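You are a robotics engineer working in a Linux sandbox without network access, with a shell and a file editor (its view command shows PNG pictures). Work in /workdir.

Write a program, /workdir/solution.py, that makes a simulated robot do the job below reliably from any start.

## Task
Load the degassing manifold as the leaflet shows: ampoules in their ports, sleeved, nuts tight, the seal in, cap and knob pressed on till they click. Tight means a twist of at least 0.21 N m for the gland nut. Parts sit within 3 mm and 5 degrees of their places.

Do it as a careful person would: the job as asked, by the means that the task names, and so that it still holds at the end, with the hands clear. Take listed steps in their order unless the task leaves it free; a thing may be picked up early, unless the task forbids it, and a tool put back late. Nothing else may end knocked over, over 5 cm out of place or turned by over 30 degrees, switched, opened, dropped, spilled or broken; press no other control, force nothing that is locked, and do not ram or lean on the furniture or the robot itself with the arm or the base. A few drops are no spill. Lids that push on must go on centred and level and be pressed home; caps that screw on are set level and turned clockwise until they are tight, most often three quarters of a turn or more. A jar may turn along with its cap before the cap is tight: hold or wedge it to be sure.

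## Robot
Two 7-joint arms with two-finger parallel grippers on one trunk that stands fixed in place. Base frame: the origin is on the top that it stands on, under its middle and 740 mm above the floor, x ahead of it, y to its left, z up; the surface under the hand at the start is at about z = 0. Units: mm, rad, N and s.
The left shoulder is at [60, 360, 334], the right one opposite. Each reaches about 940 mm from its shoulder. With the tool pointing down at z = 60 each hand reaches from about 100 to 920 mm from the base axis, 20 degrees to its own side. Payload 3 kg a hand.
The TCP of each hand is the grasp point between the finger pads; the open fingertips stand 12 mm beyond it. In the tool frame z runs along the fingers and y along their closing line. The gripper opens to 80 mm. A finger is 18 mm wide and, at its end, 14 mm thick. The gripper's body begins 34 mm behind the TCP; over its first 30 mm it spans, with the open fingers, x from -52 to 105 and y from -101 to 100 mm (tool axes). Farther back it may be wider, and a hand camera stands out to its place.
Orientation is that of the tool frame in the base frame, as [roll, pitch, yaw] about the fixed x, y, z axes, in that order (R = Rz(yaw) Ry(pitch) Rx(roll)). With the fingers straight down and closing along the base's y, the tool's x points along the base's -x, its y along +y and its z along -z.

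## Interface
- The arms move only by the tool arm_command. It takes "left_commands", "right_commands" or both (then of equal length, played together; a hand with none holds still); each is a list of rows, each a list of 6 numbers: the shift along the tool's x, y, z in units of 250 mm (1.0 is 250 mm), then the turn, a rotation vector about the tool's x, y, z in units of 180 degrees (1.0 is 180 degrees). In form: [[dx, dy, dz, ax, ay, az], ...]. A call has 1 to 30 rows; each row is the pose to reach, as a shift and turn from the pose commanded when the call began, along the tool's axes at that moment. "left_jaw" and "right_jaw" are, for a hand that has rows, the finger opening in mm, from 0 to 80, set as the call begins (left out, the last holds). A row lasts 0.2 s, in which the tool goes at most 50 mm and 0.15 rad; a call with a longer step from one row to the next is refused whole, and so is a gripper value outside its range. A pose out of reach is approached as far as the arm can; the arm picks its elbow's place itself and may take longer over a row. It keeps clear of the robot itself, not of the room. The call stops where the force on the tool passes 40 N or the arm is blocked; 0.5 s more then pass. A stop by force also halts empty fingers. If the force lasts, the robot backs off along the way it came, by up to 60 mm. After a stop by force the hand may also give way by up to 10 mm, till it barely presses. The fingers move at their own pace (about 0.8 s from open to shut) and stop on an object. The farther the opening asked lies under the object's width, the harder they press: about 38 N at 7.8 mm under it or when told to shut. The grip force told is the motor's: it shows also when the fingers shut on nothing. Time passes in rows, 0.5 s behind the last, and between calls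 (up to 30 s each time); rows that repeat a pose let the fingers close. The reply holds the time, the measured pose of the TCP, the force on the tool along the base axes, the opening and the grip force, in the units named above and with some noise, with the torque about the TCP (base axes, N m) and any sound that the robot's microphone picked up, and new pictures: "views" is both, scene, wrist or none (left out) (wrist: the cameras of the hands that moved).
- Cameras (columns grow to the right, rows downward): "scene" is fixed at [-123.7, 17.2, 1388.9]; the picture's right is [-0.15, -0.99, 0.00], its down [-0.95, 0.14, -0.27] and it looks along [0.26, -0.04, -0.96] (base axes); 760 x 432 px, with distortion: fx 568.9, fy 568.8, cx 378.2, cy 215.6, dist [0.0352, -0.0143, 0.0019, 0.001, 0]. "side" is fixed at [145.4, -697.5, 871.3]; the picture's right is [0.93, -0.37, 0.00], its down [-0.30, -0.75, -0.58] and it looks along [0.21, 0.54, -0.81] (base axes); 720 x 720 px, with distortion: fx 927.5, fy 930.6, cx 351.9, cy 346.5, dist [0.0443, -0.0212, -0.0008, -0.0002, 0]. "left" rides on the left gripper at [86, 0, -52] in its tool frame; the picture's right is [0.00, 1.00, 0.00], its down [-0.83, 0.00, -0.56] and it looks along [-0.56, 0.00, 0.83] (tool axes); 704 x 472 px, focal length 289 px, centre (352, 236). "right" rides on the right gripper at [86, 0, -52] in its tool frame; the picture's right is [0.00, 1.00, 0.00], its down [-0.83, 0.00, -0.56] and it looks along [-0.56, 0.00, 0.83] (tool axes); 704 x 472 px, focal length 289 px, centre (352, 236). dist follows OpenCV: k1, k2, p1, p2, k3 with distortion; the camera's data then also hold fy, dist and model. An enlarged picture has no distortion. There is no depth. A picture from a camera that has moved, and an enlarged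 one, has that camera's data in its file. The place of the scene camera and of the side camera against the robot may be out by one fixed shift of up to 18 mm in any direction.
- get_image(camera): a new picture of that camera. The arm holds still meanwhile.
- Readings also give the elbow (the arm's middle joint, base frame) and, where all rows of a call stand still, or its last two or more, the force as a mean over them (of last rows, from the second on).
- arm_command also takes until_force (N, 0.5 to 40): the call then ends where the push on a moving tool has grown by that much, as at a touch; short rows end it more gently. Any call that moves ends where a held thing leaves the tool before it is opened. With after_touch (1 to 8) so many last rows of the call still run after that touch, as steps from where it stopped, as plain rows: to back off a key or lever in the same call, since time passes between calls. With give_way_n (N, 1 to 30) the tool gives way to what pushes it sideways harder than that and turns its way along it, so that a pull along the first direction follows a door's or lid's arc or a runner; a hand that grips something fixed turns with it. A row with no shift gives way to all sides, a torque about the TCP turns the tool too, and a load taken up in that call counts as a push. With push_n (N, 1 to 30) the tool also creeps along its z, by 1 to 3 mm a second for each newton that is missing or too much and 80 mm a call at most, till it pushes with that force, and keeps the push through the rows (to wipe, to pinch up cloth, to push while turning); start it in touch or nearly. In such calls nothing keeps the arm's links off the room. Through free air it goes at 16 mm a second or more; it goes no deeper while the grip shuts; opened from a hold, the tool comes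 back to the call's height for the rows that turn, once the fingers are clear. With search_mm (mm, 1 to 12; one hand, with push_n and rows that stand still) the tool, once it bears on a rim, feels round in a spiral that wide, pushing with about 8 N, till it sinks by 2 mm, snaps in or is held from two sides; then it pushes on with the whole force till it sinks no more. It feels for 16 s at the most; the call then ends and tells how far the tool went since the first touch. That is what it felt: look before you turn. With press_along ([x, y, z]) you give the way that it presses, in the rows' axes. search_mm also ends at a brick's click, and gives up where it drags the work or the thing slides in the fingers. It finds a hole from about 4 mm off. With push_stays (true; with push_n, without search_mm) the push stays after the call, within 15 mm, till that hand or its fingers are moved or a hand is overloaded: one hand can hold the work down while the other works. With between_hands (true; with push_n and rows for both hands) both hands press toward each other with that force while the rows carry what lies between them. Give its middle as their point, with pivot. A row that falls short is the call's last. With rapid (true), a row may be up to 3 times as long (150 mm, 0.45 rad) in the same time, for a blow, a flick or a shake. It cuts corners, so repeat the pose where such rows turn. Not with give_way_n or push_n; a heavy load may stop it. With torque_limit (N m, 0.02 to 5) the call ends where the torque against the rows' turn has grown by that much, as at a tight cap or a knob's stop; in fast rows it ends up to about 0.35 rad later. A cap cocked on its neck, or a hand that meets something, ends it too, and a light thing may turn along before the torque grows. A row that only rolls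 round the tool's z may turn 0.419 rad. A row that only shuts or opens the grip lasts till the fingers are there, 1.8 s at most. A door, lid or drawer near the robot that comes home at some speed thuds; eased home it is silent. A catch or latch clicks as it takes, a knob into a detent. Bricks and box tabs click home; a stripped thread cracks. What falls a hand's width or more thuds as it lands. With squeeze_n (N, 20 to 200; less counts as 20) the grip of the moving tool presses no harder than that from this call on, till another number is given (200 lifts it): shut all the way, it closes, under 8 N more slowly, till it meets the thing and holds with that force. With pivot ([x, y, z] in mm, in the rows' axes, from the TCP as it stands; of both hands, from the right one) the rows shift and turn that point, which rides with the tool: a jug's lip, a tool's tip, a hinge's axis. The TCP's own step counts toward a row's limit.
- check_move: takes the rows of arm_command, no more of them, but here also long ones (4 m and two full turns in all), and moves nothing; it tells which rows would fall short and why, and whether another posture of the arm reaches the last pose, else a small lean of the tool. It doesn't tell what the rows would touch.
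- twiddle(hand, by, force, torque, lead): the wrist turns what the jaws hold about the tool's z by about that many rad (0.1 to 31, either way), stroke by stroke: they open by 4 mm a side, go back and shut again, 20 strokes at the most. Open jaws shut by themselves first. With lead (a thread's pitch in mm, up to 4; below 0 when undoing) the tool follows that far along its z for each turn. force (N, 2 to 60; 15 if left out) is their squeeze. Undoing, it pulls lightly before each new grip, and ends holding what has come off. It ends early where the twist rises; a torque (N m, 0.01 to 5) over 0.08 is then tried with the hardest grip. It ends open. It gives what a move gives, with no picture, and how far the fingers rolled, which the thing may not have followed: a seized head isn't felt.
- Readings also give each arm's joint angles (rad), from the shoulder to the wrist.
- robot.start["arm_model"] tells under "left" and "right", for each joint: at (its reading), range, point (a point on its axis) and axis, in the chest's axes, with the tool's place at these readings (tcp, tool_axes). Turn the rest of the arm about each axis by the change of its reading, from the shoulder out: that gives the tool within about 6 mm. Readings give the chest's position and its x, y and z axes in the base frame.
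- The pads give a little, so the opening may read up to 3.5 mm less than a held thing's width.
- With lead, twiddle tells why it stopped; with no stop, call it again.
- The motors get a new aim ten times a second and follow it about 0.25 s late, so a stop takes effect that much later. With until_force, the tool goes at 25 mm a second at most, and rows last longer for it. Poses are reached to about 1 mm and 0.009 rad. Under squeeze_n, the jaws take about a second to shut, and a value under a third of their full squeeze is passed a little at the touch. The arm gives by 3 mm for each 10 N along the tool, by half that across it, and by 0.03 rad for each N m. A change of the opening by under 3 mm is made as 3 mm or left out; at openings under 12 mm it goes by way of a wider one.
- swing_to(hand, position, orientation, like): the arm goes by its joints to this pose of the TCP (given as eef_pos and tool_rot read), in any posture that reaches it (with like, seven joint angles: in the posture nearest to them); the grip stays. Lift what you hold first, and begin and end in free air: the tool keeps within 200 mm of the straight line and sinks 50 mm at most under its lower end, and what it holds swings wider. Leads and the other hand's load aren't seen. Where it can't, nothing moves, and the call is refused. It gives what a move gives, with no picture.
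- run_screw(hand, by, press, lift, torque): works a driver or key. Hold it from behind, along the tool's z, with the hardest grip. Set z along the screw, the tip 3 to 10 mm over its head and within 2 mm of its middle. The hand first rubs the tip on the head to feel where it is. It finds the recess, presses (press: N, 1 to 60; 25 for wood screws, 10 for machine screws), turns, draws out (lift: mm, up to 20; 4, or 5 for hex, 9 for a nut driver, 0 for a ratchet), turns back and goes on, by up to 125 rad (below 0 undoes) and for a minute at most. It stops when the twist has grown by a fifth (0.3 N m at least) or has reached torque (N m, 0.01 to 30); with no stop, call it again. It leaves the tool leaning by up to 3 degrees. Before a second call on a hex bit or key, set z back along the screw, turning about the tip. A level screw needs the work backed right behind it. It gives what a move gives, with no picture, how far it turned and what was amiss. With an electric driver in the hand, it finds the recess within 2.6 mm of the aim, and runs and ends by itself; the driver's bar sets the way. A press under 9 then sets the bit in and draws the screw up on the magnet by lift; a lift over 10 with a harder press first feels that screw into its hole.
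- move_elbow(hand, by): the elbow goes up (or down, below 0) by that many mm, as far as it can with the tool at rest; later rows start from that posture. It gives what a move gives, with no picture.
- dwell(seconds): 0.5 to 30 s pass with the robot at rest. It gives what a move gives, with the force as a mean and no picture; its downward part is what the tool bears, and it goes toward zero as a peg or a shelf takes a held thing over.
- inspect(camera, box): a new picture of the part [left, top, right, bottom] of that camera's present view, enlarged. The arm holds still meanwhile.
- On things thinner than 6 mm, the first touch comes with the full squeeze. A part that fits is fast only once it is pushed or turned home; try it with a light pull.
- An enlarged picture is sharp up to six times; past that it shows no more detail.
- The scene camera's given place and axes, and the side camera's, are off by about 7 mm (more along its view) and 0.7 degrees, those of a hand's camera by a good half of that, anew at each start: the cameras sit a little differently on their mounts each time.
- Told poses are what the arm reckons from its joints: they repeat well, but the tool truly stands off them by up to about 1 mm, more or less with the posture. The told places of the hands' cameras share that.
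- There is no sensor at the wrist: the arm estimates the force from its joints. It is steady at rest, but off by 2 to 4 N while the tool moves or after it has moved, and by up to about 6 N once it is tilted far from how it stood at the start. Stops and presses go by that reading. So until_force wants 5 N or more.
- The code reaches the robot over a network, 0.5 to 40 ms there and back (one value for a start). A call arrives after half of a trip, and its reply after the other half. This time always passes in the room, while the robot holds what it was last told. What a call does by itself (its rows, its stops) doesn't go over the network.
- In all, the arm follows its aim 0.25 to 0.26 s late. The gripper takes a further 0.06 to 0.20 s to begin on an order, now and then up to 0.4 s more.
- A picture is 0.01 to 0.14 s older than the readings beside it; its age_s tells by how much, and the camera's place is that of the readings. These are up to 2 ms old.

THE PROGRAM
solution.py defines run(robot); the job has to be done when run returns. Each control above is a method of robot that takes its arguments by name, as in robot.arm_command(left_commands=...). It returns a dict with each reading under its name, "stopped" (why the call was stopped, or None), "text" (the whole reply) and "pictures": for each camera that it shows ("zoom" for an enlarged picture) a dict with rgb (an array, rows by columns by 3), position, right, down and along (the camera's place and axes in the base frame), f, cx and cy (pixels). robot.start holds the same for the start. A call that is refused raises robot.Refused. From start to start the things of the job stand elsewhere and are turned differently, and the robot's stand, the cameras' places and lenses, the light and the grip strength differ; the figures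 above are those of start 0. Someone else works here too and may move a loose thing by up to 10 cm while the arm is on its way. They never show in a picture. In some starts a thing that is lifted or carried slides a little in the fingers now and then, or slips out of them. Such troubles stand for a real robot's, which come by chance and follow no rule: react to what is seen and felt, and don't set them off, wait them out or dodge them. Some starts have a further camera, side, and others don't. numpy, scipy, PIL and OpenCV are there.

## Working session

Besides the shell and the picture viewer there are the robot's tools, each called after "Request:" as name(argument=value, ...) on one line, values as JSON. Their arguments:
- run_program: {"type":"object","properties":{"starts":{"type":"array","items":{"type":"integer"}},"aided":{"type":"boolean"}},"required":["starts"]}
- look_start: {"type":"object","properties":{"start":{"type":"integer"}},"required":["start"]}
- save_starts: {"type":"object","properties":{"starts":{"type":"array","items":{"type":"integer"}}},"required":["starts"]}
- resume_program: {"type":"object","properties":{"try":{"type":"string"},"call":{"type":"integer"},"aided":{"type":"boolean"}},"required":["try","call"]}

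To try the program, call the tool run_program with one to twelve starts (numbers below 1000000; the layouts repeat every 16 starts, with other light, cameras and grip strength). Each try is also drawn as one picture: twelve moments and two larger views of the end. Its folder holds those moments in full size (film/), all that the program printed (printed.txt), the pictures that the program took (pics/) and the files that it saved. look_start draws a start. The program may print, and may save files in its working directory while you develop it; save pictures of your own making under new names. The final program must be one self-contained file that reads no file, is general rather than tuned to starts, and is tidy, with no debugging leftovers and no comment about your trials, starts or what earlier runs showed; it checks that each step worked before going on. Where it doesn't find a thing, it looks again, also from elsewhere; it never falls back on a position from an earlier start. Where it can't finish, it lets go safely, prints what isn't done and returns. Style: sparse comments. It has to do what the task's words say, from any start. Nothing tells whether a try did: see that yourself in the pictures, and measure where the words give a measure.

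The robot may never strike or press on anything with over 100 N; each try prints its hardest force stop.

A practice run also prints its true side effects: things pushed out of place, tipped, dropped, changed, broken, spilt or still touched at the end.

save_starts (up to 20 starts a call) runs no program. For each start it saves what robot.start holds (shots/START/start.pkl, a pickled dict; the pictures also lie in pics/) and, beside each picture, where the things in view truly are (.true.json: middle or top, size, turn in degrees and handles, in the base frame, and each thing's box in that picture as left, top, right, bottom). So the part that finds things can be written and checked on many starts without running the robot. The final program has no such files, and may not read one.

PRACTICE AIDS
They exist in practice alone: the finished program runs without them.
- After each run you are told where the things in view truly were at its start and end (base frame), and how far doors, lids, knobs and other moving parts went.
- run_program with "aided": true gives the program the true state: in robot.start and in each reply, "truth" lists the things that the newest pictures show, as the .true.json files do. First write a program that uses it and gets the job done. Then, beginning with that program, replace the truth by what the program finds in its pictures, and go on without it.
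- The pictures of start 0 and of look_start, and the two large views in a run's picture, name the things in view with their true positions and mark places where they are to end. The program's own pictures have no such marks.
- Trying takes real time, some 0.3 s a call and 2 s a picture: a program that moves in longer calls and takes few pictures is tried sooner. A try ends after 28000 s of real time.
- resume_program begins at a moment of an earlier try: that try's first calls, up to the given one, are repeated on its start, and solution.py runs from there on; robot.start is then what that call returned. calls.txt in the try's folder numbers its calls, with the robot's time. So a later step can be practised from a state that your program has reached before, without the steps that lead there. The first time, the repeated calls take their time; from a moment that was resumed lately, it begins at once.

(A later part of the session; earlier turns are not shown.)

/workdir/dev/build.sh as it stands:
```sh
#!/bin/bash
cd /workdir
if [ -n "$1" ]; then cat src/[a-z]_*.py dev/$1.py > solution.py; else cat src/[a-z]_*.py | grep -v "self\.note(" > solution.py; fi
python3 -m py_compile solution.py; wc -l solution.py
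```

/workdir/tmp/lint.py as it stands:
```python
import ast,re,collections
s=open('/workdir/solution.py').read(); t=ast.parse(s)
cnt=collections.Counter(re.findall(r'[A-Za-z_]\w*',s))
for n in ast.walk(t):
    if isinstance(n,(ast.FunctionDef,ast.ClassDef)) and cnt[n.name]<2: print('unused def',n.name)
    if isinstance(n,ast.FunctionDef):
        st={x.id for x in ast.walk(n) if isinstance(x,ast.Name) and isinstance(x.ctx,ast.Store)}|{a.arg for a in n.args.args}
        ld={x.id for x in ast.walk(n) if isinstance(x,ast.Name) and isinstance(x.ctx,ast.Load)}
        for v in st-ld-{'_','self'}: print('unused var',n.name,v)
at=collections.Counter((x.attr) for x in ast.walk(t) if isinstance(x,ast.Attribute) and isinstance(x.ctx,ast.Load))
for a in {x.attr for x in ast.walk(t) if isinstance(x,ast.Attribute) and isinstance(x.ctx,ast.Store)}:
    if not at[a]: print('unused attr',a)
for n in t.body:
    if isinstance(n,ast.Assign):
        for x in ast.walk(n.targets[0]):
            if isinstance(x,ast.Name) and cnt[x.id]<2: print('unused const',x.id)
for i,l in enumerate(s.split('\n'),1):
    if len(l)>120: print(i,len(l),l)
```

Request:
run_program(starts=[424,425,426,427,428,429,430,431,434,441,442,444])

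```text
start 424: the program ran to its end; ended at 41 s after 34 calls; force stops 0; side effects: none; picture: runs/059_start424/film.png
truly, at the start (base frame, mm): green banded ampoule middle [456.0, -21.0, 32.0], turned -90.0 degrees; seal sleeve middle [421.0, 93.0, 6.0], turned -155.0 degrees; red banded ampoule middle [456.0, 63.0, 32.0], turned -90.0 degrees; seal sleeve middle [154.0, 239.0, 6.0], turned 47.0 degrees; yellow banded ampoule middle [456.0, -63.0, 32.0], turned -90.0 degrees; seal sleeve middle [330.0, 325.0, 6.0], turned 149.0 degrees; blue banded ampoule middle [456.0, 21.0, 32.0], turned -90.0 degrees; seal sleeve middle [286.0, 387.0, 6.0], turned -23.0 degrees; port seal middle [170.0, 377.0, 6.0], turned -176.0 degrees; gland nut middle [492.0, -219.0, 12.0], turned -156.0 degrees; gland nut middle [181.0, -134.0, 12.0], turned -88.0 degrees; gland nut middle [168.0, -38.0, 12.0], turned -65.0 degrees; gland nut middle [307.0, -343.0, 12.0], turned 178.0 degrees; port cap middle [210.0, 93.0, 10.0], turned -147.0 degrees; vent knob middle [459.0, -300.0, 9.0], turned 172.0 degrees; manifold leaflet middle [613.0, 84.0, 133.0], turned -94.0 degrees
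truly, at the end (base frame, mm): green banded ampoule middle [456.0, -21.0, 32.0], turned -90.0 degrees; seal sleeve middle [421.0, 93.0, 6.0], turned -155.0 degrees; red banded ampoule middle [456.0, 63.0, 32.0], turned -90.0 degrees; seal sleeve middle [154.0, 239.0, 6.0], turned 47.0 degrees; yellow banded ampoule middle [456.0, -63.0, 32.0], turned -90.0 degrees; seal sleeve middle [330.0, 325.0, 6.0], turned 149.0 degrees; blue banded ampoule middle [456.0, 21.0, 32.0], turned -90.0 degrees; seal sleeve middle [286.0, 387.0, 6.0], turned -23.0 degrees; port seal middle [170.0, 377.0, 6.0], turned -176.0 degrees; gland nut middle [492.0, -219.0, 12.0], turned -156.0 degrees; gland nut middle [181.0, -134.0, 12.0], turned -88.0 degrees; gland nut middle [168.0, -38.0, 12.0], turned -65.0 degrees; gland nut middle [307.0, -343.0, 12.0], turned 178.0 degrees; port cap middle [210.0, 93.0, 10.0], turned -147.0 degrees; vent knob middle [459.0, -300.0, 9.0], turned 172.0 degrees; manifold leaflet middle [613.0, 84.0, 133.0], turned -94.0 degrees
survey only; missing []

start 425: the program ran to its end; ended at 41 s after 35 calls; force stops 0; side effects: none; picture: runs/059_start425/film.png
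truly, at the start (base frame, mm): green banded ampoule middle [406.0, 229.0, 32.0], turned -90.0 degrees; seal sleeve middle [403.0, 409.0, 6.0], turned 139.0 degrees; red banded ampoule middle [406.0, 313.0, 32.0], turned -90.0 degrees; seal sleeve middle [392.0, 503.0, 6.0], turned 101.0 degrees; yellow banded ampoule middle [406.0, 187.0, 32.0], turned -90.0 degrees; seal sleeve middle [274.0, 518.0, 6.0], turned -146.0 degrees; blue banded ampoule middle [406.0, 271.0, 32.0], turned -90.0 degrees; seal sleeve middle [471.0, 558.0, 6.0], turned 30.0 degrees; port seal middle [259.0, 596.0, 6.0], turned 83.0 degrees; gland nut middle [242.0, -36.0, 12.0], turned 6.0 degrees; gland nut middle [327.0, -118.0, 12.0], turned 29.0 degrees; gland nut middle [393.0, -20.0, 12.0], turned -163.0 degrees; gland nut middle [149.0, -7.0, 12.0], turned -12.0 degrees; port cap middle [111.0, 246.0, 10.0], turned -121.0 degrees; vent knob middle [418.0, 101.0, 9.0], turned 46.0 degrees; manifold leaflet middle [571.0, 230.0, 133.0], turned -93.0 degrees
truly, at the end (base frame, mm): green banded ampoule middle [406.0, 229.0, 32.0], turned -90.0 degrees; seal sleeve middle [403.0, 409.0, 6.0], turned 139.0 degrees; red banded ampoule middle [406.0, 313.0, 32.0], turned -90.0 degrees; seal sleeve middle [392.0, 503.0, 6.0], turned 101.0 degrees; yellow banded ampoule middle [406.0, 187.0, 32.0], turned -90.0 degrees; seal sleeve middle [274.0, 518.0, 6.0], turned -146.0 degrees; blue banded ampoule middle [406.0, 271.0, 32.0], turned -90.0 degrees; seal sleeve middle [471.0, 558.0, 6.0], turned 30.0 degrees; port seal middle [259.0, 596.0, 6.0], turned 83.0 degrees; gland nut middle [242.0, -36.0, 12.0], turned 6.0 degrees; gland nut middle [327.0, -118.0, 12.0], turned 29.0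 degrees; gland nut middle [393.0, -20.0, 12.0], turned -163.0 degrees; gland nut middle [149.0, -7.0, 12.0], turned -12.0 degrees; port cap middle [111.0, 246.0, 10.0], turned -121.0 degrees; vent knob middle [418.0, 101.0, 9.0], turned 46.0 degrees; degassing manifold block middle [286.0, 250.0, 33.0], turned -90.0 degrees
survey only; missing []

start 426: the program ran to its end; ended at 55 s after 41 calls; force stops 0; side effects: none; picture: runs/059_start426/film.png
truly, at the start (base frame, mm): green banded ampoule middle [356.0, 179.0, 32.0], turned -90.0 degrees; seal sleeve middle [97.0, 222.0, 6.0], turned 103.0 degrees; red banded ampoule middle [356.0, 263.0, 32.0], turned -90.0 degrees; seal sleeve middle [357.0, 529.0, 6.0], turned 45.0 degrees; yellow banded ampoule middle [356.0, 137.0, 32.0], turned -90.0 degrees; seal sleeve middle [410.0, 415.0, 6.0], turned -24.0 degrees; blue banded ampoule middle [356.0, 221.0, 32.0], turned -90.0 degrees; seal sleeve middle [129.0, 264.0, 6.0], turned -39.0 degrees; port seal middle [153.0, 465.0, 6.0], turned -37.0 degrees; gland nut middle [33.0, -153.0, 12.0], turned -130.0 degrees; gland nut middle [346.0, -84.0, 12.0], turned -67.0 degrees; gland nut middle [186.0, -193.0, 12.0], turned -111.0 degrees; gland nut middle [233.0, -100.0, 12.0], turned 61.0 degrees; port cap middle [419.0, 561.0, 10.0], turned -22.0 degrees; vent knob middle [127.0, 139.0, 9.0], turned -38.0 degrees; manifold leaflet middle [517.0, 115.0, 133.0], turned -94.0 degrees
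truly, at the end (base frame, mm): green banded ampoule middle [356.0, 179.0, 32.0], turned -90.0 degrees; seal sleeve middle [97.0, 222.0, 6.0], turned 103.0 degrees; red banded ampoule middle [356.0, 263.0, 32.0], turned -90.0 degrees; seal sleeve middle [357.0, 529.0, 6.0], turned 45.0 degrees; yellow banded ampoule middle [356.0, 137.0, 32.0], turned -90.0 degrees; seal sleeve middle [410.0, 415.0, 6.0], turned -24.0 degrees; blue banded ampoule middle [356.0, 221.0, 32.0], turned -90.0 degrees; seal sleeve middle [129.0, 264.0, 6.0], turned -39.0 degrees; port seal middle [153.0, 465.0, 6.0], turned -37.0 degrees; gland nut middle [33.0, -153.0, 12.0], turned -130.0 degrees; gland nut middle [346.0, -84.0, 12.0], turned -67.0 degrees; gland nut middle [186.0, -193.0, 12.0], turned -111.0 degrees; gland nut middle [233.0, -100.0, 12.0], turned 61.0 degrees; port cap middle [419.0, 561.0, 10.0], turned -22.0 degrees; vent knob middle [127.0, 139.0, 9.0], turned -38.0 degrees; degassing manifold block middle [236.0, 200.0, 33.0], turned -90.0 degrees
survey only; missing []

start 427: the program ran to its end; ended at 40 s after 34 calls; force stops 0; side effects: none; picture: runs/059_start427/film.png
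truly, at the start (base frame, mm): green banded ampoule middle [456.0, -21.0, 32.0], turned -90.0 degrees; seal sleeve middle [149.0, 163.0, 6.0], turned 148.0 degrees; red banded ampoule middle [456.0, 63.0, 32.0], turned -90.0 degrees; seal sleeve middle [250.0, 151.0, 6.0], turned -32.0 degrees; yellow banded ampoule middle [456.0, -63.0, 32.0], turned -90.0 degrees; seal sleeve middle [434.0, 186.0, 6.0], turned 126.0 degrees; blue banded ampoule middle [456.0, 21.0, 32.0], turned -90.0 degrees; seal sleeve middle [290.0, 283.0, 6.0], turned -124.0 degrees; port seal middle [228.0, 68.0, 6.0], turned 76.0 degrees; gland nut middle [322.0, -251.0, 12.0], turned -166.0 degrees; gland nut middle [231.0, -146.0, 12.0], turned -58.0 degrees; gland nut middle [218.0, -227.0, 12.0], turned 111.0 degrees; gland nut middle [425.0, -233.0, 12.0], turned -148.0 degrees; port cap middle [426.0, 370.0, 10.0], turned -168.0 degrees; vent knob middle [397.0, -420.0, 9.0], turned 133.0 degrees; manifold leaflet middle [603.0, -20.0, 133.0], turned -96.0 degrees
truly, at the end (base frame, mm): green banded ampoule middle [456.0, -21.0, 32.0], turned -90.0 degrees; seal sleeve middle [149.0, 163.0, 6.0], turned 148.0 degrees; red banded ampoule middle [456.0, 63.0, 32.0], turned -90.0 degrees; seal sleeve middle [250.0, 151.0, 6.0], turned -32.0 degrees; yellow banded ampoule middle [456.0, -63.0, 32.0], turned -90.0 degrees; seal sleeve middle [434.0, 186.0, 6.0], turned 126.0 degrees; blue banded ampoule middle [456.0, 21.0, 32.0], turned -90.0 degrees; seal sleeve middle [290.0, 283.0, 6.0], turned -124.0 degrees; port seal middle [228.0, 68.0, 6.0], turned 76.0 degrees; gland nut middle [322.0, -251.0, 12.0], turned -166.0 degrees; gland nut middle [231.0, -146.0, 12.0], turned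 -58.0 degrees; gland nut middle [218.0, -227.0, 12.0], turned 111.0 degrees; gland nut middle [425.0, -233.0, 12.0], turned -148.0 degrees; port cap middle [426.0, 370.0, 10.0], turned -168.0 degrees; vent knob middle [397.0, -420.0, 9.0], turned 133.0 degrees; degassing manifold block middle [336.0, 0.0, 33.0], turned -90.0 degrees
survey only; missing []

start 428: the program ran to its end; ended at 50 s after 37 calls; force stops 0; side effects: none; picture: runs/059_start428/film.png
truly, at the start (base frame, mm): green banded ampoule middle [456.0, 179.0, 32.0], turned -90.0 degrees; seal sleeve middle [150.0, 242.0, 6.0], turned -133.0 degrees; red banded ampoule middle [456.0, 263.0, 32.0], turned -90.0 degrees; seal sleeve middle [300.0, 540.0, 6.0], turned -31.0 degrees; yellow banded ampoule middle [456.0, 137.0, 32.0], turned -90.0 degrees; seal sleeve middle [177.0, 307.0, 6.0], turned -56.0 degrees; blue banded ampoule middle [456.0, 221.0, 32.0], turned -90.0 degrees; seal sleeve middle [415.0, 493.0, 6.0], turned -49.0 degrees; port seal middle [449.0, 335.0, 6.0], turned 9.0 degrees; gland nut middle [195.0, -224.0, 12.0], turned 154.0 degrees; gland nut middle [466.0, -66.0, 12.0], turned -5.0 degrees; gland nut middle [147.0, 17.0, 12.0], turned -73.0 degrees; gland nut middle [365.0, -53.0, 12.0], turned 113.0 degrees; port cap middle [240.0, 489.0, 10.0], turned -25.0 degrees; vent knob middle [147.0, 132.0, 9.0], turned -9.0 degrees; manifold leaflet middle [605.0, 146.0, 133.0], turned -88.0 degrees
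truly, at the end (base frame, mm): green banded ampoule middle [456.0, 179.0, 32.0], turned -90.0 degrees; seal sleeve middle [150.0, 242.0, 6.0], turned -133.0 degrees; red banded ampoule middle [456.0, 263.0, 32.0], turned -90.0 degrees; seal sleeve middle [300.0, 540.0, 6.0], turned -31.0 degrees; yellow banded ampoule middle [456.0, 137.0, 32.0], turned -90.0 degrees; seal sleeve middle [177.0, 307.0, 6.0], turned -56.0 degrees; blue banded ampoule middle [456.0, 221.0, 32.0], turned -90.0 degrees; seal sleeve middle [415.0, 493.0, 6.0], turned -49.0 degrees; port seal middle [449.0, 335.0, 6.0], turned 9.0 degrees; gland nut middle [195.0, -224.0, 12.0], turned 154.0 degrees; gland nut middle [466.0, -66.0, 12.0], turned -5.0 degrees; gland nut middle [147.0, 17.0, 12.0], turned -73.0 degrees; gland nut middle [365.0, -53.0, 12.0], turned 113.0 degrees; port cap middle [240.0, 489.0, 10.0], turned -25.0 degrees; vent knob middle [147.0, 132.0, 9.0], turned -9.0 degrees; degassing manifold block middle [336.0, 200.0, 33.0], turned -90.0 degrees
survey only; missing []

start 429: the program ran to its end; ended at 47 s after 37 calls; force stops 0; side effects: none; picture: runs/059_start429/film.png
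truly, at the start (base frame, mm): green banded ampoule middle [456.0, -21.0, 32.0], turned -90.0 degrees; seal sleeve middle [419.0, 129.0, 6.0], turned -91.0 degrees; red banded ampoule middle [456.0, 63.0, 32.0], turned -90.0 degrees; seal sleeve middle [135.0, 162.0, 6.0], turned -90.0 degrees; yellow banded ampoule middle [456.0, -63.0, 32.0], turned -90.0 degrees; seal sleeve middle [202.0, 149.0, 6.0], turned 40.0 degrees; blue banded ampoule middle [456.0, 21.0, 32.0], turned -90.0 degrees; seal sleeve middle [315.0, 252.0, 6.0], turned -175.0 degrees; port seal middle [474.0, 353.0, 6.0], turned -28.0 degrees; gland nut middle [363.0, -268.0, 12.0], turned 135.0 degrees; gland nut middle [173.0, -91.0, 12.0], turned 75.0 degrees; gland nut middle [444.0, -207.0, 12.0], turned 177.0 degrees; gland nut middle [143.0, -176.0, 12.0], turned 41.0 degrees; port cap middle [177.0, -21.0, 10.0], turned 81.0 degrees; vent knob middle [222.0, -176.0, 9.0], turned 48.0 degrees; manifold leaflet middle [618.0, 72.0, 133.0], turned -93.0 degrees
truly, at the end (base frame, mm): green banded ampoule middle [456.0, -21.0, 32.0], turned -90.0 degrees; seal sleeve middle [419.0, 129.0, 6.0], turned -91.0 degrees; red banded ampoule middle [456.0, 63.0, 32.0], turned -90.0 degrees; seal sleeve middle [135.0, 162.0, 6.0], turned -90.0 degrees; yellow banded ampoule middle [456.0, -63.0, 32.0], turned -90.0 degrees; seal sleeve middle [202.0, 149.0, 6.0], turned 40.0 degrees; blue banded ampoule middle [456.0, 21.0, 32.0], turned -90.0 degrees; seal sleeve middle [315.0, 252.0, 6.0], turned -175.0 degrees; port seal middle [474.0, 353.0, 6.0], turned -28.0 degrees; gland nut middle [363.0, -268.0, 12.0], turned 135.0 degrees; gland nut middle [173.0, -91.0, 12.0], turned 75.0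 degrees; gland nut middle [444.0, -207.0, 12.0], turned 177.0 degrees; gland nut middle [143.0, -176.0, 12.0], turned 41.0 degrees; port cap middle [177.0, -21.0, 10.0], turned 81.0 degrees; vent knob middle [222.0, -176.0, 9.0], turned 48.0 degrees; degassing manifold block middle [336.0, 0.0, 33.0], turned -90.0 degrees
survey only; missing []

start 430: the program ran to its end; ended at 42 s after 34 calls; force stops 0; side effects: none; picture: runs/059_start430/film.png
truly, at the start (base frame, mm): green banded ampoule middle [456.0, -221.0, 32.0], turned -90.0 degrees; seal sleeve middle [399.0, 171.0, 6.0], turned 142.0 degrees; red banded ampoule middle [456.0, -137.0, 32.0], turned -90.0 degrees; seal sleeve middle [227.0, 79.0, 6.0], turned -150.0 degrees; yellow banded ampoule middle [456.0, -263.0, 32.0], turned -90.0 degrees; seal sleeve middle [423.0, -141.0, 6.0], turned 85.0 degrees; blue banded ampoule middle [456.0, -179.0, 32.0], turned -90.0 degrees; seal sleeve middle [499.0, 83.0, 6.0], turned 108.0 degrees; port seal middle [457.0, 36.0, 6.0], turned 146.0 degrees; gland nut middle [231.0, -605.0, 12.0], turned 131.0 degrees; gland nut middle [209.0, -302.0, 12.0], turned -171.0 degrees; gland nut middle [483.0, -376.0, 12.0], turned -23.0 degrees; gland nut middle [254.0, -463.0, 12.0], turned 17.0 degrees; port cap middle [156.0, -24.0, 10.0], turned 44.0 degrees; vent knob middle [390.0, -536.0, 9.0], turned -2.0 degrees; manifold leaflet middle [630.0, -200.0, 133.0], turned -90.0 degrees
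truly, at the end (base frame, mm): green banded ampoule middle [456.0, -221.0, 32.0], turned -90.0 degrees; seal sleeve middle [399.0, 171.0, 6.0], turned 142.0 degrees; red banded ampoule middle [456.0, -137.0, 32.0], turned -90.0 degrees; seal sleeve middle [227.0, 79.0, 6.0], turned -150.0 degrees; yellow banded ampoule middle [456.0, -263.0, 32.0], turned -90.0 degrees; seal sleeve middle [423.0, -141.0, 6.0], turned 85.0 degrees; blue banded ampoule middle [456.0, -179.0, 32.0], turned -90.0 degrees; seal sleeve middle [499.0, 83.0, 6.0], turned 108.0 degrees; port seal middle [457.0, 36.0, 6.0], turned 146.0 degrees; gland nut middle [231.0, -605.0, 12.0], turned 131.0 degrees; gland nut middle [209.0, -302.0, 12.0], turned -171.0 degrees; gland nut middle [483.0, -376.0, 12.0], turned -23.0 degrees; gland nut middle [254.0, -463.0, 12.0], turned 17.0 degrees; port cap middle [156.0, -24.0, 10.0], turned 44.0 degrees; vent knob middle [390.0, -536.0, 9.0], turned -2.0 degrees; degassing manifold block middle [336.0, -200.0, 33.0], turned -90.0 degrees
survey only; missing []

start 431: the program ran to its end; ended at 40 s after 34 calls; force stops 0; side effects: none; picture: runs/059_start431/film.png
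truly, at the start (base frame, mm): green banded ampoule middle [456.0, 79.0, 32.0], turned -90.0 degrees; seal sleeve middle [411.0, 373.0, 6.0], turned 176.0 degrees; red banded ampoule middle [456.0, 163.0, 32.0], turned -90.0 degrees; seal sleeve middle [425.0, 214.0, 6.0], turned 152.0 degrees; yellow banded ampoule middle [456.0, 37.0, 32.0], turned -90.0 degrees; seal sleeve middle [343.0, 512.0, 6.0], turned -5.0 degrees; blue banded ampoule middle [456.0, 121.0, 32.0], turned -90.0 degrees; seal sleeve middle [262.0, 416.0, 6.0], turned -145.0 degrees; port seal middle [469.0, 392.0, 6.0], turned 161.0 degrees; gland nut middle [366.0, -180.0, 12.0], turned 95.0 degrees; gland nut middle [213.0, -5.0, 12.0], turned -29.0 degrees; gland nut middle [432.0, -92.0, 12.0], turned 3.0 degrees; gland nut middle [288.0, -251.0, 12.0], turned 137.0 degrees; port cap middle [188.0, 118.0, 10.0], turned -132.0 degrees; vent knob middle [528.0, -225.0, 9.0], turned 166.0 degrees; lab stand middle [616.0, -480.0, 250.0], turned -90.0 degrees
truly, at the end (base frame, mm): green banded ampoule middle [456.0, 79.0, 32.0], turned -90.0 degrees; seal sleeve middle [411.0, 373.0, 6.0], turned 176.0 degrees; red banded ampoule middle [456.0, 163.0, 32.0], turned -90.0 degrees; seal sleeve middle [425.0, 214.0, 6.0], turned 152.0 degrees; yellow banded ampoule middle [456.0, 37.0, 32.0], turned -90.0 degrees; seal sleeve middle [343.0, 512.0, 6.0], turned -5.0 degrees; blue banded ampoule middle [456.0, 121.0, 32.0], turned -90.0 degrees; seal sleeve middle [262.0, 416.0, 6.0], turned -145.0 degrees; port seal middle [469.0, 392.0, 6.0], turned 161.0 degrees; gland nut middle [366.0, -180.0, 12.0], turned 95.0 degrees; gland nut middle [213.0, -5.0, 12.0], turned -29.0 degrees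; gland nut middle [432.0, -92.0, 12.0], turned 3.0 degrees; gland nut middle [288.0, -251.0, 12.0], turned 137.0 degrees; port cap middle [188.0, 118.0, 10.0], turned -132.0 degrees; vent knob middle [528.0, -225.0, 9.0], turned 166.0 degrees; degassing manifold block middle [336.0, 100.0, 33.0], turned -90.0 degrees
survey only; missing []

start 434: the program ran to its end; ended at 41 s after 34 calls; force stops 0; side effects: none; picture: runs/059_start434/film.png
truly, at the start (base frame, mm): green banded ampoule middle [356.0, 129.0, 32.0], turned -90.0 degrees; seal sleeve middle [361.0, 470.0, 6.0], turned 78.0 degrees; red banded ampoule middle [356.0, 213.0, 32.0], turned -90.0 degrees; seal sleeve middle [135.0, 233.0, 6.0], turned 130.0 degrees; yellow banded ampoule middle [356.0, 87.0, 32.0], turned -90.0 degrees; seal sleeve middle [54.0, 490.0, 6.0], turned -129.0 degrees; blue banded ampoule middle [356.0, 171.0, 32.0], turned -90.0 degrees; seal sleeve middle [57.0, 231.0, 6.0], turned 71.0 degrees; port seal middle [152.0, 437.0, 6.0], turned 121.0 degrees; gland nut middle [450.0, -29.0, 12.0], turned -126.0 degrees; gland nut middle [80.0, 35.0, 12.0], turned 97.0 degrees; gland nut middle [372.0, -188.0, 12.0], turned -119.0 degrees; gland nut middle [199.0, -109.0, 12.0], turned -2.0 degrees; port cap middle [230.0, 418.0, 10.0], turned -135.0 degrees; vent knob middle [59.0, 98.0, 9.0], turned 68.0 degrees; ring binder middle [491.0, 750.0, 159.0], turned -90.0 degrees
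truly, at the end (base frame, mm): green banded ampoule middle [356.0, 129.0, 32.0], turned -90.0 degrees; seal sleeve middle [361.0, 470.0, 6.0], turned 78.0 degrees; red banded ampoule middle [356.0, 213.0, 32.0], turned -90.0 degrees; seal sleeve middle [135.0, 233.0, 6.0], turned 130.0 degrees; yellow banded ampoule middle [356.0, 87.0, 32.0], turned -90.0 degrees; seal sleeve middle [54.0, 490.0, 6.0], turned -129.0 degrees; blue banded ampoule middle [356.0, 171.0, 32.0], turned -90.0 degrees; seal sleeve middle [57.0, 231.0, 6.0], turned 71.0 degrees; port seal middle [152.0, 437.0, 6.0], turned 121.0 degrees; gland nut middle [450.0, -29.0, 12.0], turned -126.0 degrees; gland nut middle [80.0, 35.0, 12.0], turned 97.0 degrees; gland nut middle [372.0, -188.0, 12.0], turned -119.0 degrees; gland nut middle [199.0, -109.0, 12.0], turned -2.0 degrees; port cap middle [230.0, 418.0, 10.0], turned -135.0 degrees; vent knob middle [59.0, 98.0, 9.0], turned 68.0 degrees; manifold leaflet middle [493.0, 247.0, 133.0], turned -91.0 degrees
survey only; missing []

start 441: the program ran to its end; ended at 41 s after 34 calls; force stops 0; side effects: none; picture: runs/059_start441/film.png
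truly, at the start (base frame, mm): green banded ampoule middle [406.0, 229.0, 32.0], turned -90.0 degrees; seal sleeve middle [403.0, 409.0, 6.0], turned 139.0 degrees; red banded ampoule middle [406.0, 313.0, 32.0], turned -90.0 degrees; seal sleeve middle [392.0, 503.0, 6.0], turned 101.0 degrees; yellow banded ampoule middle [406.0, 187.0, 32.0], turned -90.0 degrees; seal sleeve middle [274.0, 518.0, 6.0], turned -146.0 degrees; blue banded ampoule middle [406.0, 271.0, 32.0], turned -90.0 degrees; seal sleeve middle [471.0, 558.0, 6.0], turned 30.0 degrees; port seal middle [259.0, 596.0, 6.0], turned 83.0 degrees; gland nut middle [242.0, -36.0, 12.0], turned 6.0 degrees; gland nut middle [327.0, -118.0, 12.0], turned 29.0 degrees; gland nut middle [393.0, -20.0, 12.0], turned -163.0 degrees; gland nut middle [149.0, -7.0, 12.0], turned -12.0 degrees; port cap middle [111.0, 246.0, 10.0], turned -121.0 degrees; vent knob middle [418.0, 101.0, 9.0], turned 46.0 degrees; manifold leaflet middle [571.0, 230.0, 133.0], turned -93.0 degrees
truly, at the end (base frame, mm): green banded ampoule middle [406.0, 229.0, 32.0], turned -90.0 degrees; seal sleeve middle [403.0, 409.0, 6.0], turned 139.0 degrees; red banded ampoule middle [406.0, 313.0, 32.0], turned -90.0 degrees; seal sleeve middle [392.0, 503.0, 6.0], turned 101.0 degrees; yellow banded ampoule middle [406.0, 187.0, 32.0], turned -90.0 degrees; seal sleeve middle [274.0, 518.0, 6.0], turned -146.0 degrees; blue banded ampoule middle [406.0, 271.0, 32.0], turned -90.0 degrees; seal sleeve middle [471.0, 558.0, 6.0], turned 30.0 degrees; port seal middle [259.0, 596.0, 6.0], turned 83.0 degrees; gland nut middle [242.0, -36.0, 12.0], turned 6.0 degrees; gland nut middle [327.0, -118.0, 12.0], turned 29.0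 degrees; gland nut middle [393.0, -20.0, 12.0], turned -163.0 degrees; gland nut middle [149.0, -7.0, 12.0], turned -12.0 degrees; port cap middle [111.0, 246.0, 10.0], turned -121.0 degrees; vent knob middle [418.0, 101.0, 9.0], turned 46.0 degrees; degassing manifold block middle [286.0, 250.0, 33.0], turned -90.0 degrees
survey only; missing []

start 442: the program ran to its end; ended at 56 s after 42 calls; force stops 0; side effects: none; picture: runs/059_start442/film.png
truly, at the start (base frame, mm): green banded ampoule middle [356.0, 179.0, 32.0], turned -90.0 degrees; seal sleeve middle [97.0, 222.0, 6.0], turned 103.0 degrees; red banded ampoule middle [356.0, 263.0, 32.0], turned -90.0 degrees; seal sleeve middle [357.0, 529.0, 6.0], turned 45.0 degrees; yellow banded ampoule middle [356.0, 137.0, 32.0], turned -90.0 degrees; seal sleeve middle [410.0, 415.0, 6.0], turned -24.0 degrees; blue banded ampoule middle [356.0, 221.0, 32.0], turned -90.0 degrees; seal sleeve middle [129.0, 264.0, 6.0], turned -39.0 degrees; port seal middle [153.0, 465.0, 6.0], turned -37.0 degrees; gland nut middle [33.0, -153.0, 12.0], turned -130.0 degrees; gland nut middle [346.0, -84.0, 12.0], turned -67.0 degrees; gland nut middle [186.0, -193.0, 12.0], turned -111.0 degrees; gland nut middle [233.0, -100.0, 12.0], turned 61.0 degrees; port cap middle [419.0, 561.0, 10.0], turned -22.0 degrees; vent knob middle [127.0, 139.0, 9.0], turned -38.0 degrees; manifold leaflet middle [517.0, 115.0, 133.0], turned -94.0 degrees
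truly, at the end (base frame, mm): green banded ampoule middle [356.0, 179.0, 32.0], turned -90.0 degrees; seal sleeve middle [97.0, 222.0, 6.0], turned 103.0 degrees; red banded ampoule middle [356.0, 263.0, 32.0], turned -90.0 degrees; seal sleeve middle [357.0, 529.0, 6.0], turned 45.0 degrees; yellow banded ampoule middle [356.0, 137.0, 32.0], turned -90.0 degrees; seal sleeve middle [410.0, 415.0, 6.0], turned -24.0 degrees; blue banded ampoule middle [356.0, 221.0, 32.0], turned -90.0 degrees; seal sleeve middle [129.0, 264.0, 6.0], turned -39.0 degrees; gland nut middle [33.0, -153.0, 12.0], turned -130.0 degrees; gland nut middle [346.0, -84.0, 12.0], turned -67.0 degrees; gland nut middle [186.0, -193.0, 12.0], turned -111.0 degrees; gland nut middle [233.0, -100.0, 12.0], turned 61.0 degrees; port cap middle [419.0, 561.0, 10.0], turned -22.0 degrees; vent knob middle [127.0, 139.0, 9.0], turned -38.0 degrees; degassing manifold block middle [236.0, 200.0, 33.0], turned -90.0 degrees
survey only; missing []

start 444: the program ran to its end; ended at 40 s after 34 calls; force stops 0; side effects: none; picture: runs/059_start444/film.png
truly, at the start (base frame, mm): green banded ampoule middle [456.0, 179.0, 32.0], turned -90.0 degrees; seal sleeve middle [150.0, 242.0, 6.0], turned -133.0 degrees; red banded ampoule middle [456.0, 263.0, 32.0], turned -90.0 degrees; seal sleeve middle [300.0, 540.0, 6.0], turned -31.0 degrees; yellow banded ampoule middle [456.0, 137.0, 32.0], turned -90.0 degrees; seal sleeve middle [177.0, 307.0, 6.0], turned -56.0 degrees; blue banded ampoule middle [456.0, 221.0, 32.0], turned -90.0 degrees; seal sleeve middle [415.0, 493.0, 6.0], turned -49.0 degrees; port seal middle [449.0, 335.0, 6.0], turned 9.0 degrees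; gland nut middle [195.0, -224.0, 12.0], turned 154.0 degrees; gland nut middle [466.0, -66.0, 12.0], turned -5.0 degrees; gland nut middle [147.0, 17.0, 12.0], turned -74.0 degrees; gland nut middle [365.0, -53.0, 12.0], turned 113.0 degrees; port cap middle [240.0, 489.0, 10.0], turned -25.0 degrees; vent knob middle [147.0, 132.0, 9.0], turned -9.0 degrees; manifold leaflet middle [605.0, 146.0, 133.0], turned -88.0 degrees
truly, at the end (base frame, mm): green banded ampoule middle [456.0, 179.0, 32.0], turned -90.0 degrees; seal sleeve middle [150.0, 242.0, 6.0], turned -133.0 degrees; red banded ampoule middle [456.0, 263.0, 32.0], turned -90.0 degrees; seal sleeve middle [300.0, 540.0, 6.0], turned -31.0 degrees; yellow banded ampoule middle [456.0, 137.0, 32.0], turned -90.0 degrees; seal sleeve middle [177.0, 307.0, 6.0], turned -56.0 degrees; blue banded ampoule middle [456.0, 221.0, 32.0], turned -90.0 degrees; seal sleeve middle [415.0, 493.0, 6.0], turned -49.0 degrees; port seal middle [449.0, 335.0, 6.0], turned 9.0 degrees; gland nut middle [195.0, -224.0, 12.0], turned 154.0 degrees; gland nut middle [466.0, -66.0, 12.0], turned -5.0 degrees; gland nut middle [147.0, 17.0, 12.0], turned -74.0 degrees; gland nut middle [365.0, -53.0, 12.0], turned 113.0 degrees; port cap middle [240.0, 489.0, 10.0], turned -25.0 degrees; vent knob middle [147.0, 132.0, 9.0], turned -9.0 degrees; degassing manifold block middle [336.0, 200.0, 33.0], turned -90.0 degrees
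survey only; missing []
```

```bash
cd /workdir; python3 tmp/sv.py 058 059
```

```text
058_start412 n 15 worst 2.6 rack [-0.9 -0.3] man [ 0.1 -0.2] gazes 0 mishaps []   
058_start413 n 15 worst 3.6 rack [-0.1 -2.1] man [-0.2  0.3] gazes 1 mishaps []   
058_start414 n 15 worst 2.8 rack [ 0.5 -0.9] man [ 0.4 -0.3] gazes 0 mishaps []   
058_start415 n 15 worst 2.1 rack [ 0.3 -0.9] man [-0.1  0.7] gazes 0 mishaps []   
058_start416 n 15 worst 2.4 rack [-1.2  0.5] man [ 0.5 -0.2] gazes 0 mishaps []   
058_start417 n 15 worst 2.7 rack [-0.8 -1.5] man [0.2 0.2] gazes 0 mishaps []   
058_start418 n 15 worst 1.9 rack [-1.1 -0.4] man [-0.1 -0.1] gazes 0 mishaps [] BAD [('ring binder', [491.0, 750.0], -1)] [('sleeve', 'white', array([ 53., 490.,   0.]))]
058_start419 n 15 worst 3.1 rack [-3.5 -0.1] man [-0.3  0.7] gazes 0 mishaps []   
058_start420 n 15 worst 2.0 rack [-1. -1.] man [0.  0.3] gazes 1 mishaps []   
058_start421 n 15 worst 1.5 rack [ 0.1 -0.7] man [ 0.7 -0.2] gazes 0 mishaps []   
058_start422 n 15 worst 2.1 rack [-1.  -0.4] man [-0.1 -0.2] gazes 0 mishaps []   
058_start423 n 15 worst 1.7 rack [-1.8 -0.3] man [-0.2  0.1] gazes 1 mishaps []   
059_start424 n 15 worst 5.0 rack [-0.6  0.1] man [-0.2  0.3] gazes 0 mishaps []   
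059_start425 n 15 worst 2.2 rack [ 0.4 -1.4] man [0.6 0.2] gazes 0 mishaps ['calibrate 0 there is no place to look fr']   
059_start426 n 15 worst 1.2 rack [-0.8 -0. ] man [ 0.3 -0. ] gazes 2 mishaps ['calibrate 0 there is no place to look fr']   
059_start427 n 15 worst 3.9 rack [-1.3  0.4] man [ 0.3 -0.5] gazes 0 mishaps []   
059_start428 n 15 worst 2.5 rack [-0.3 -2.8] man [ 0.5 -0.2] gazes 1 mishaps []   
059_start429 n 15 worst 2.6 rack [-0.   0.2] man [ 0.4 -0. ] gazes 1 mishaps []   
059_start430 n 15 worst 1.3 rack [-2.1 -0.2] man [ 0.  -0.1] gazes 0 mishaps []   
059_start431 n 15 worst 2.1 rack [-0.4  0. ] man [ 0.2 -0.4] gazes 0 mishaps []   
059_start434 n 15 worst 1.7 rack [-0.5 -0.3] man [ 0.2 -0.2] gazes 0 mishaps [] BAD [('ring binder', [491.0, 750.0], -1)] [('sleeve', 'white', array([ 53., 491.,   0.]))]
059_start441 n 15 worst 2.5 rack [-0.8 -0.9] man [0.4 0.1] gazes 0 mishaps ['calibrate 0 there is no place to look fr']   
059_start442 n 15 worst 2.1 rack [-1.1  0.6] man [0.6 0.1] gazes 2 mishaps ['calibrate 0 there is no place to look fr']   
059_start444 n 15 worst 2.7 rack [-0.7 -0.4] man [ 0.5 -0.2] gazes 0 mishaps []   
```

```bash
cd /workdir && bash dev/build.sh && python3 tmp/lint.py; grep -n "note\|pickle\|only_survey\|truth\|open(" solution.py; wc solution.py; diff -r src /tmp/src_v11 && echo same
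```

```text
1757 solution.py
unused def run
unused var withdraw attempt
 1757 10957 90296 solution.py
same
```

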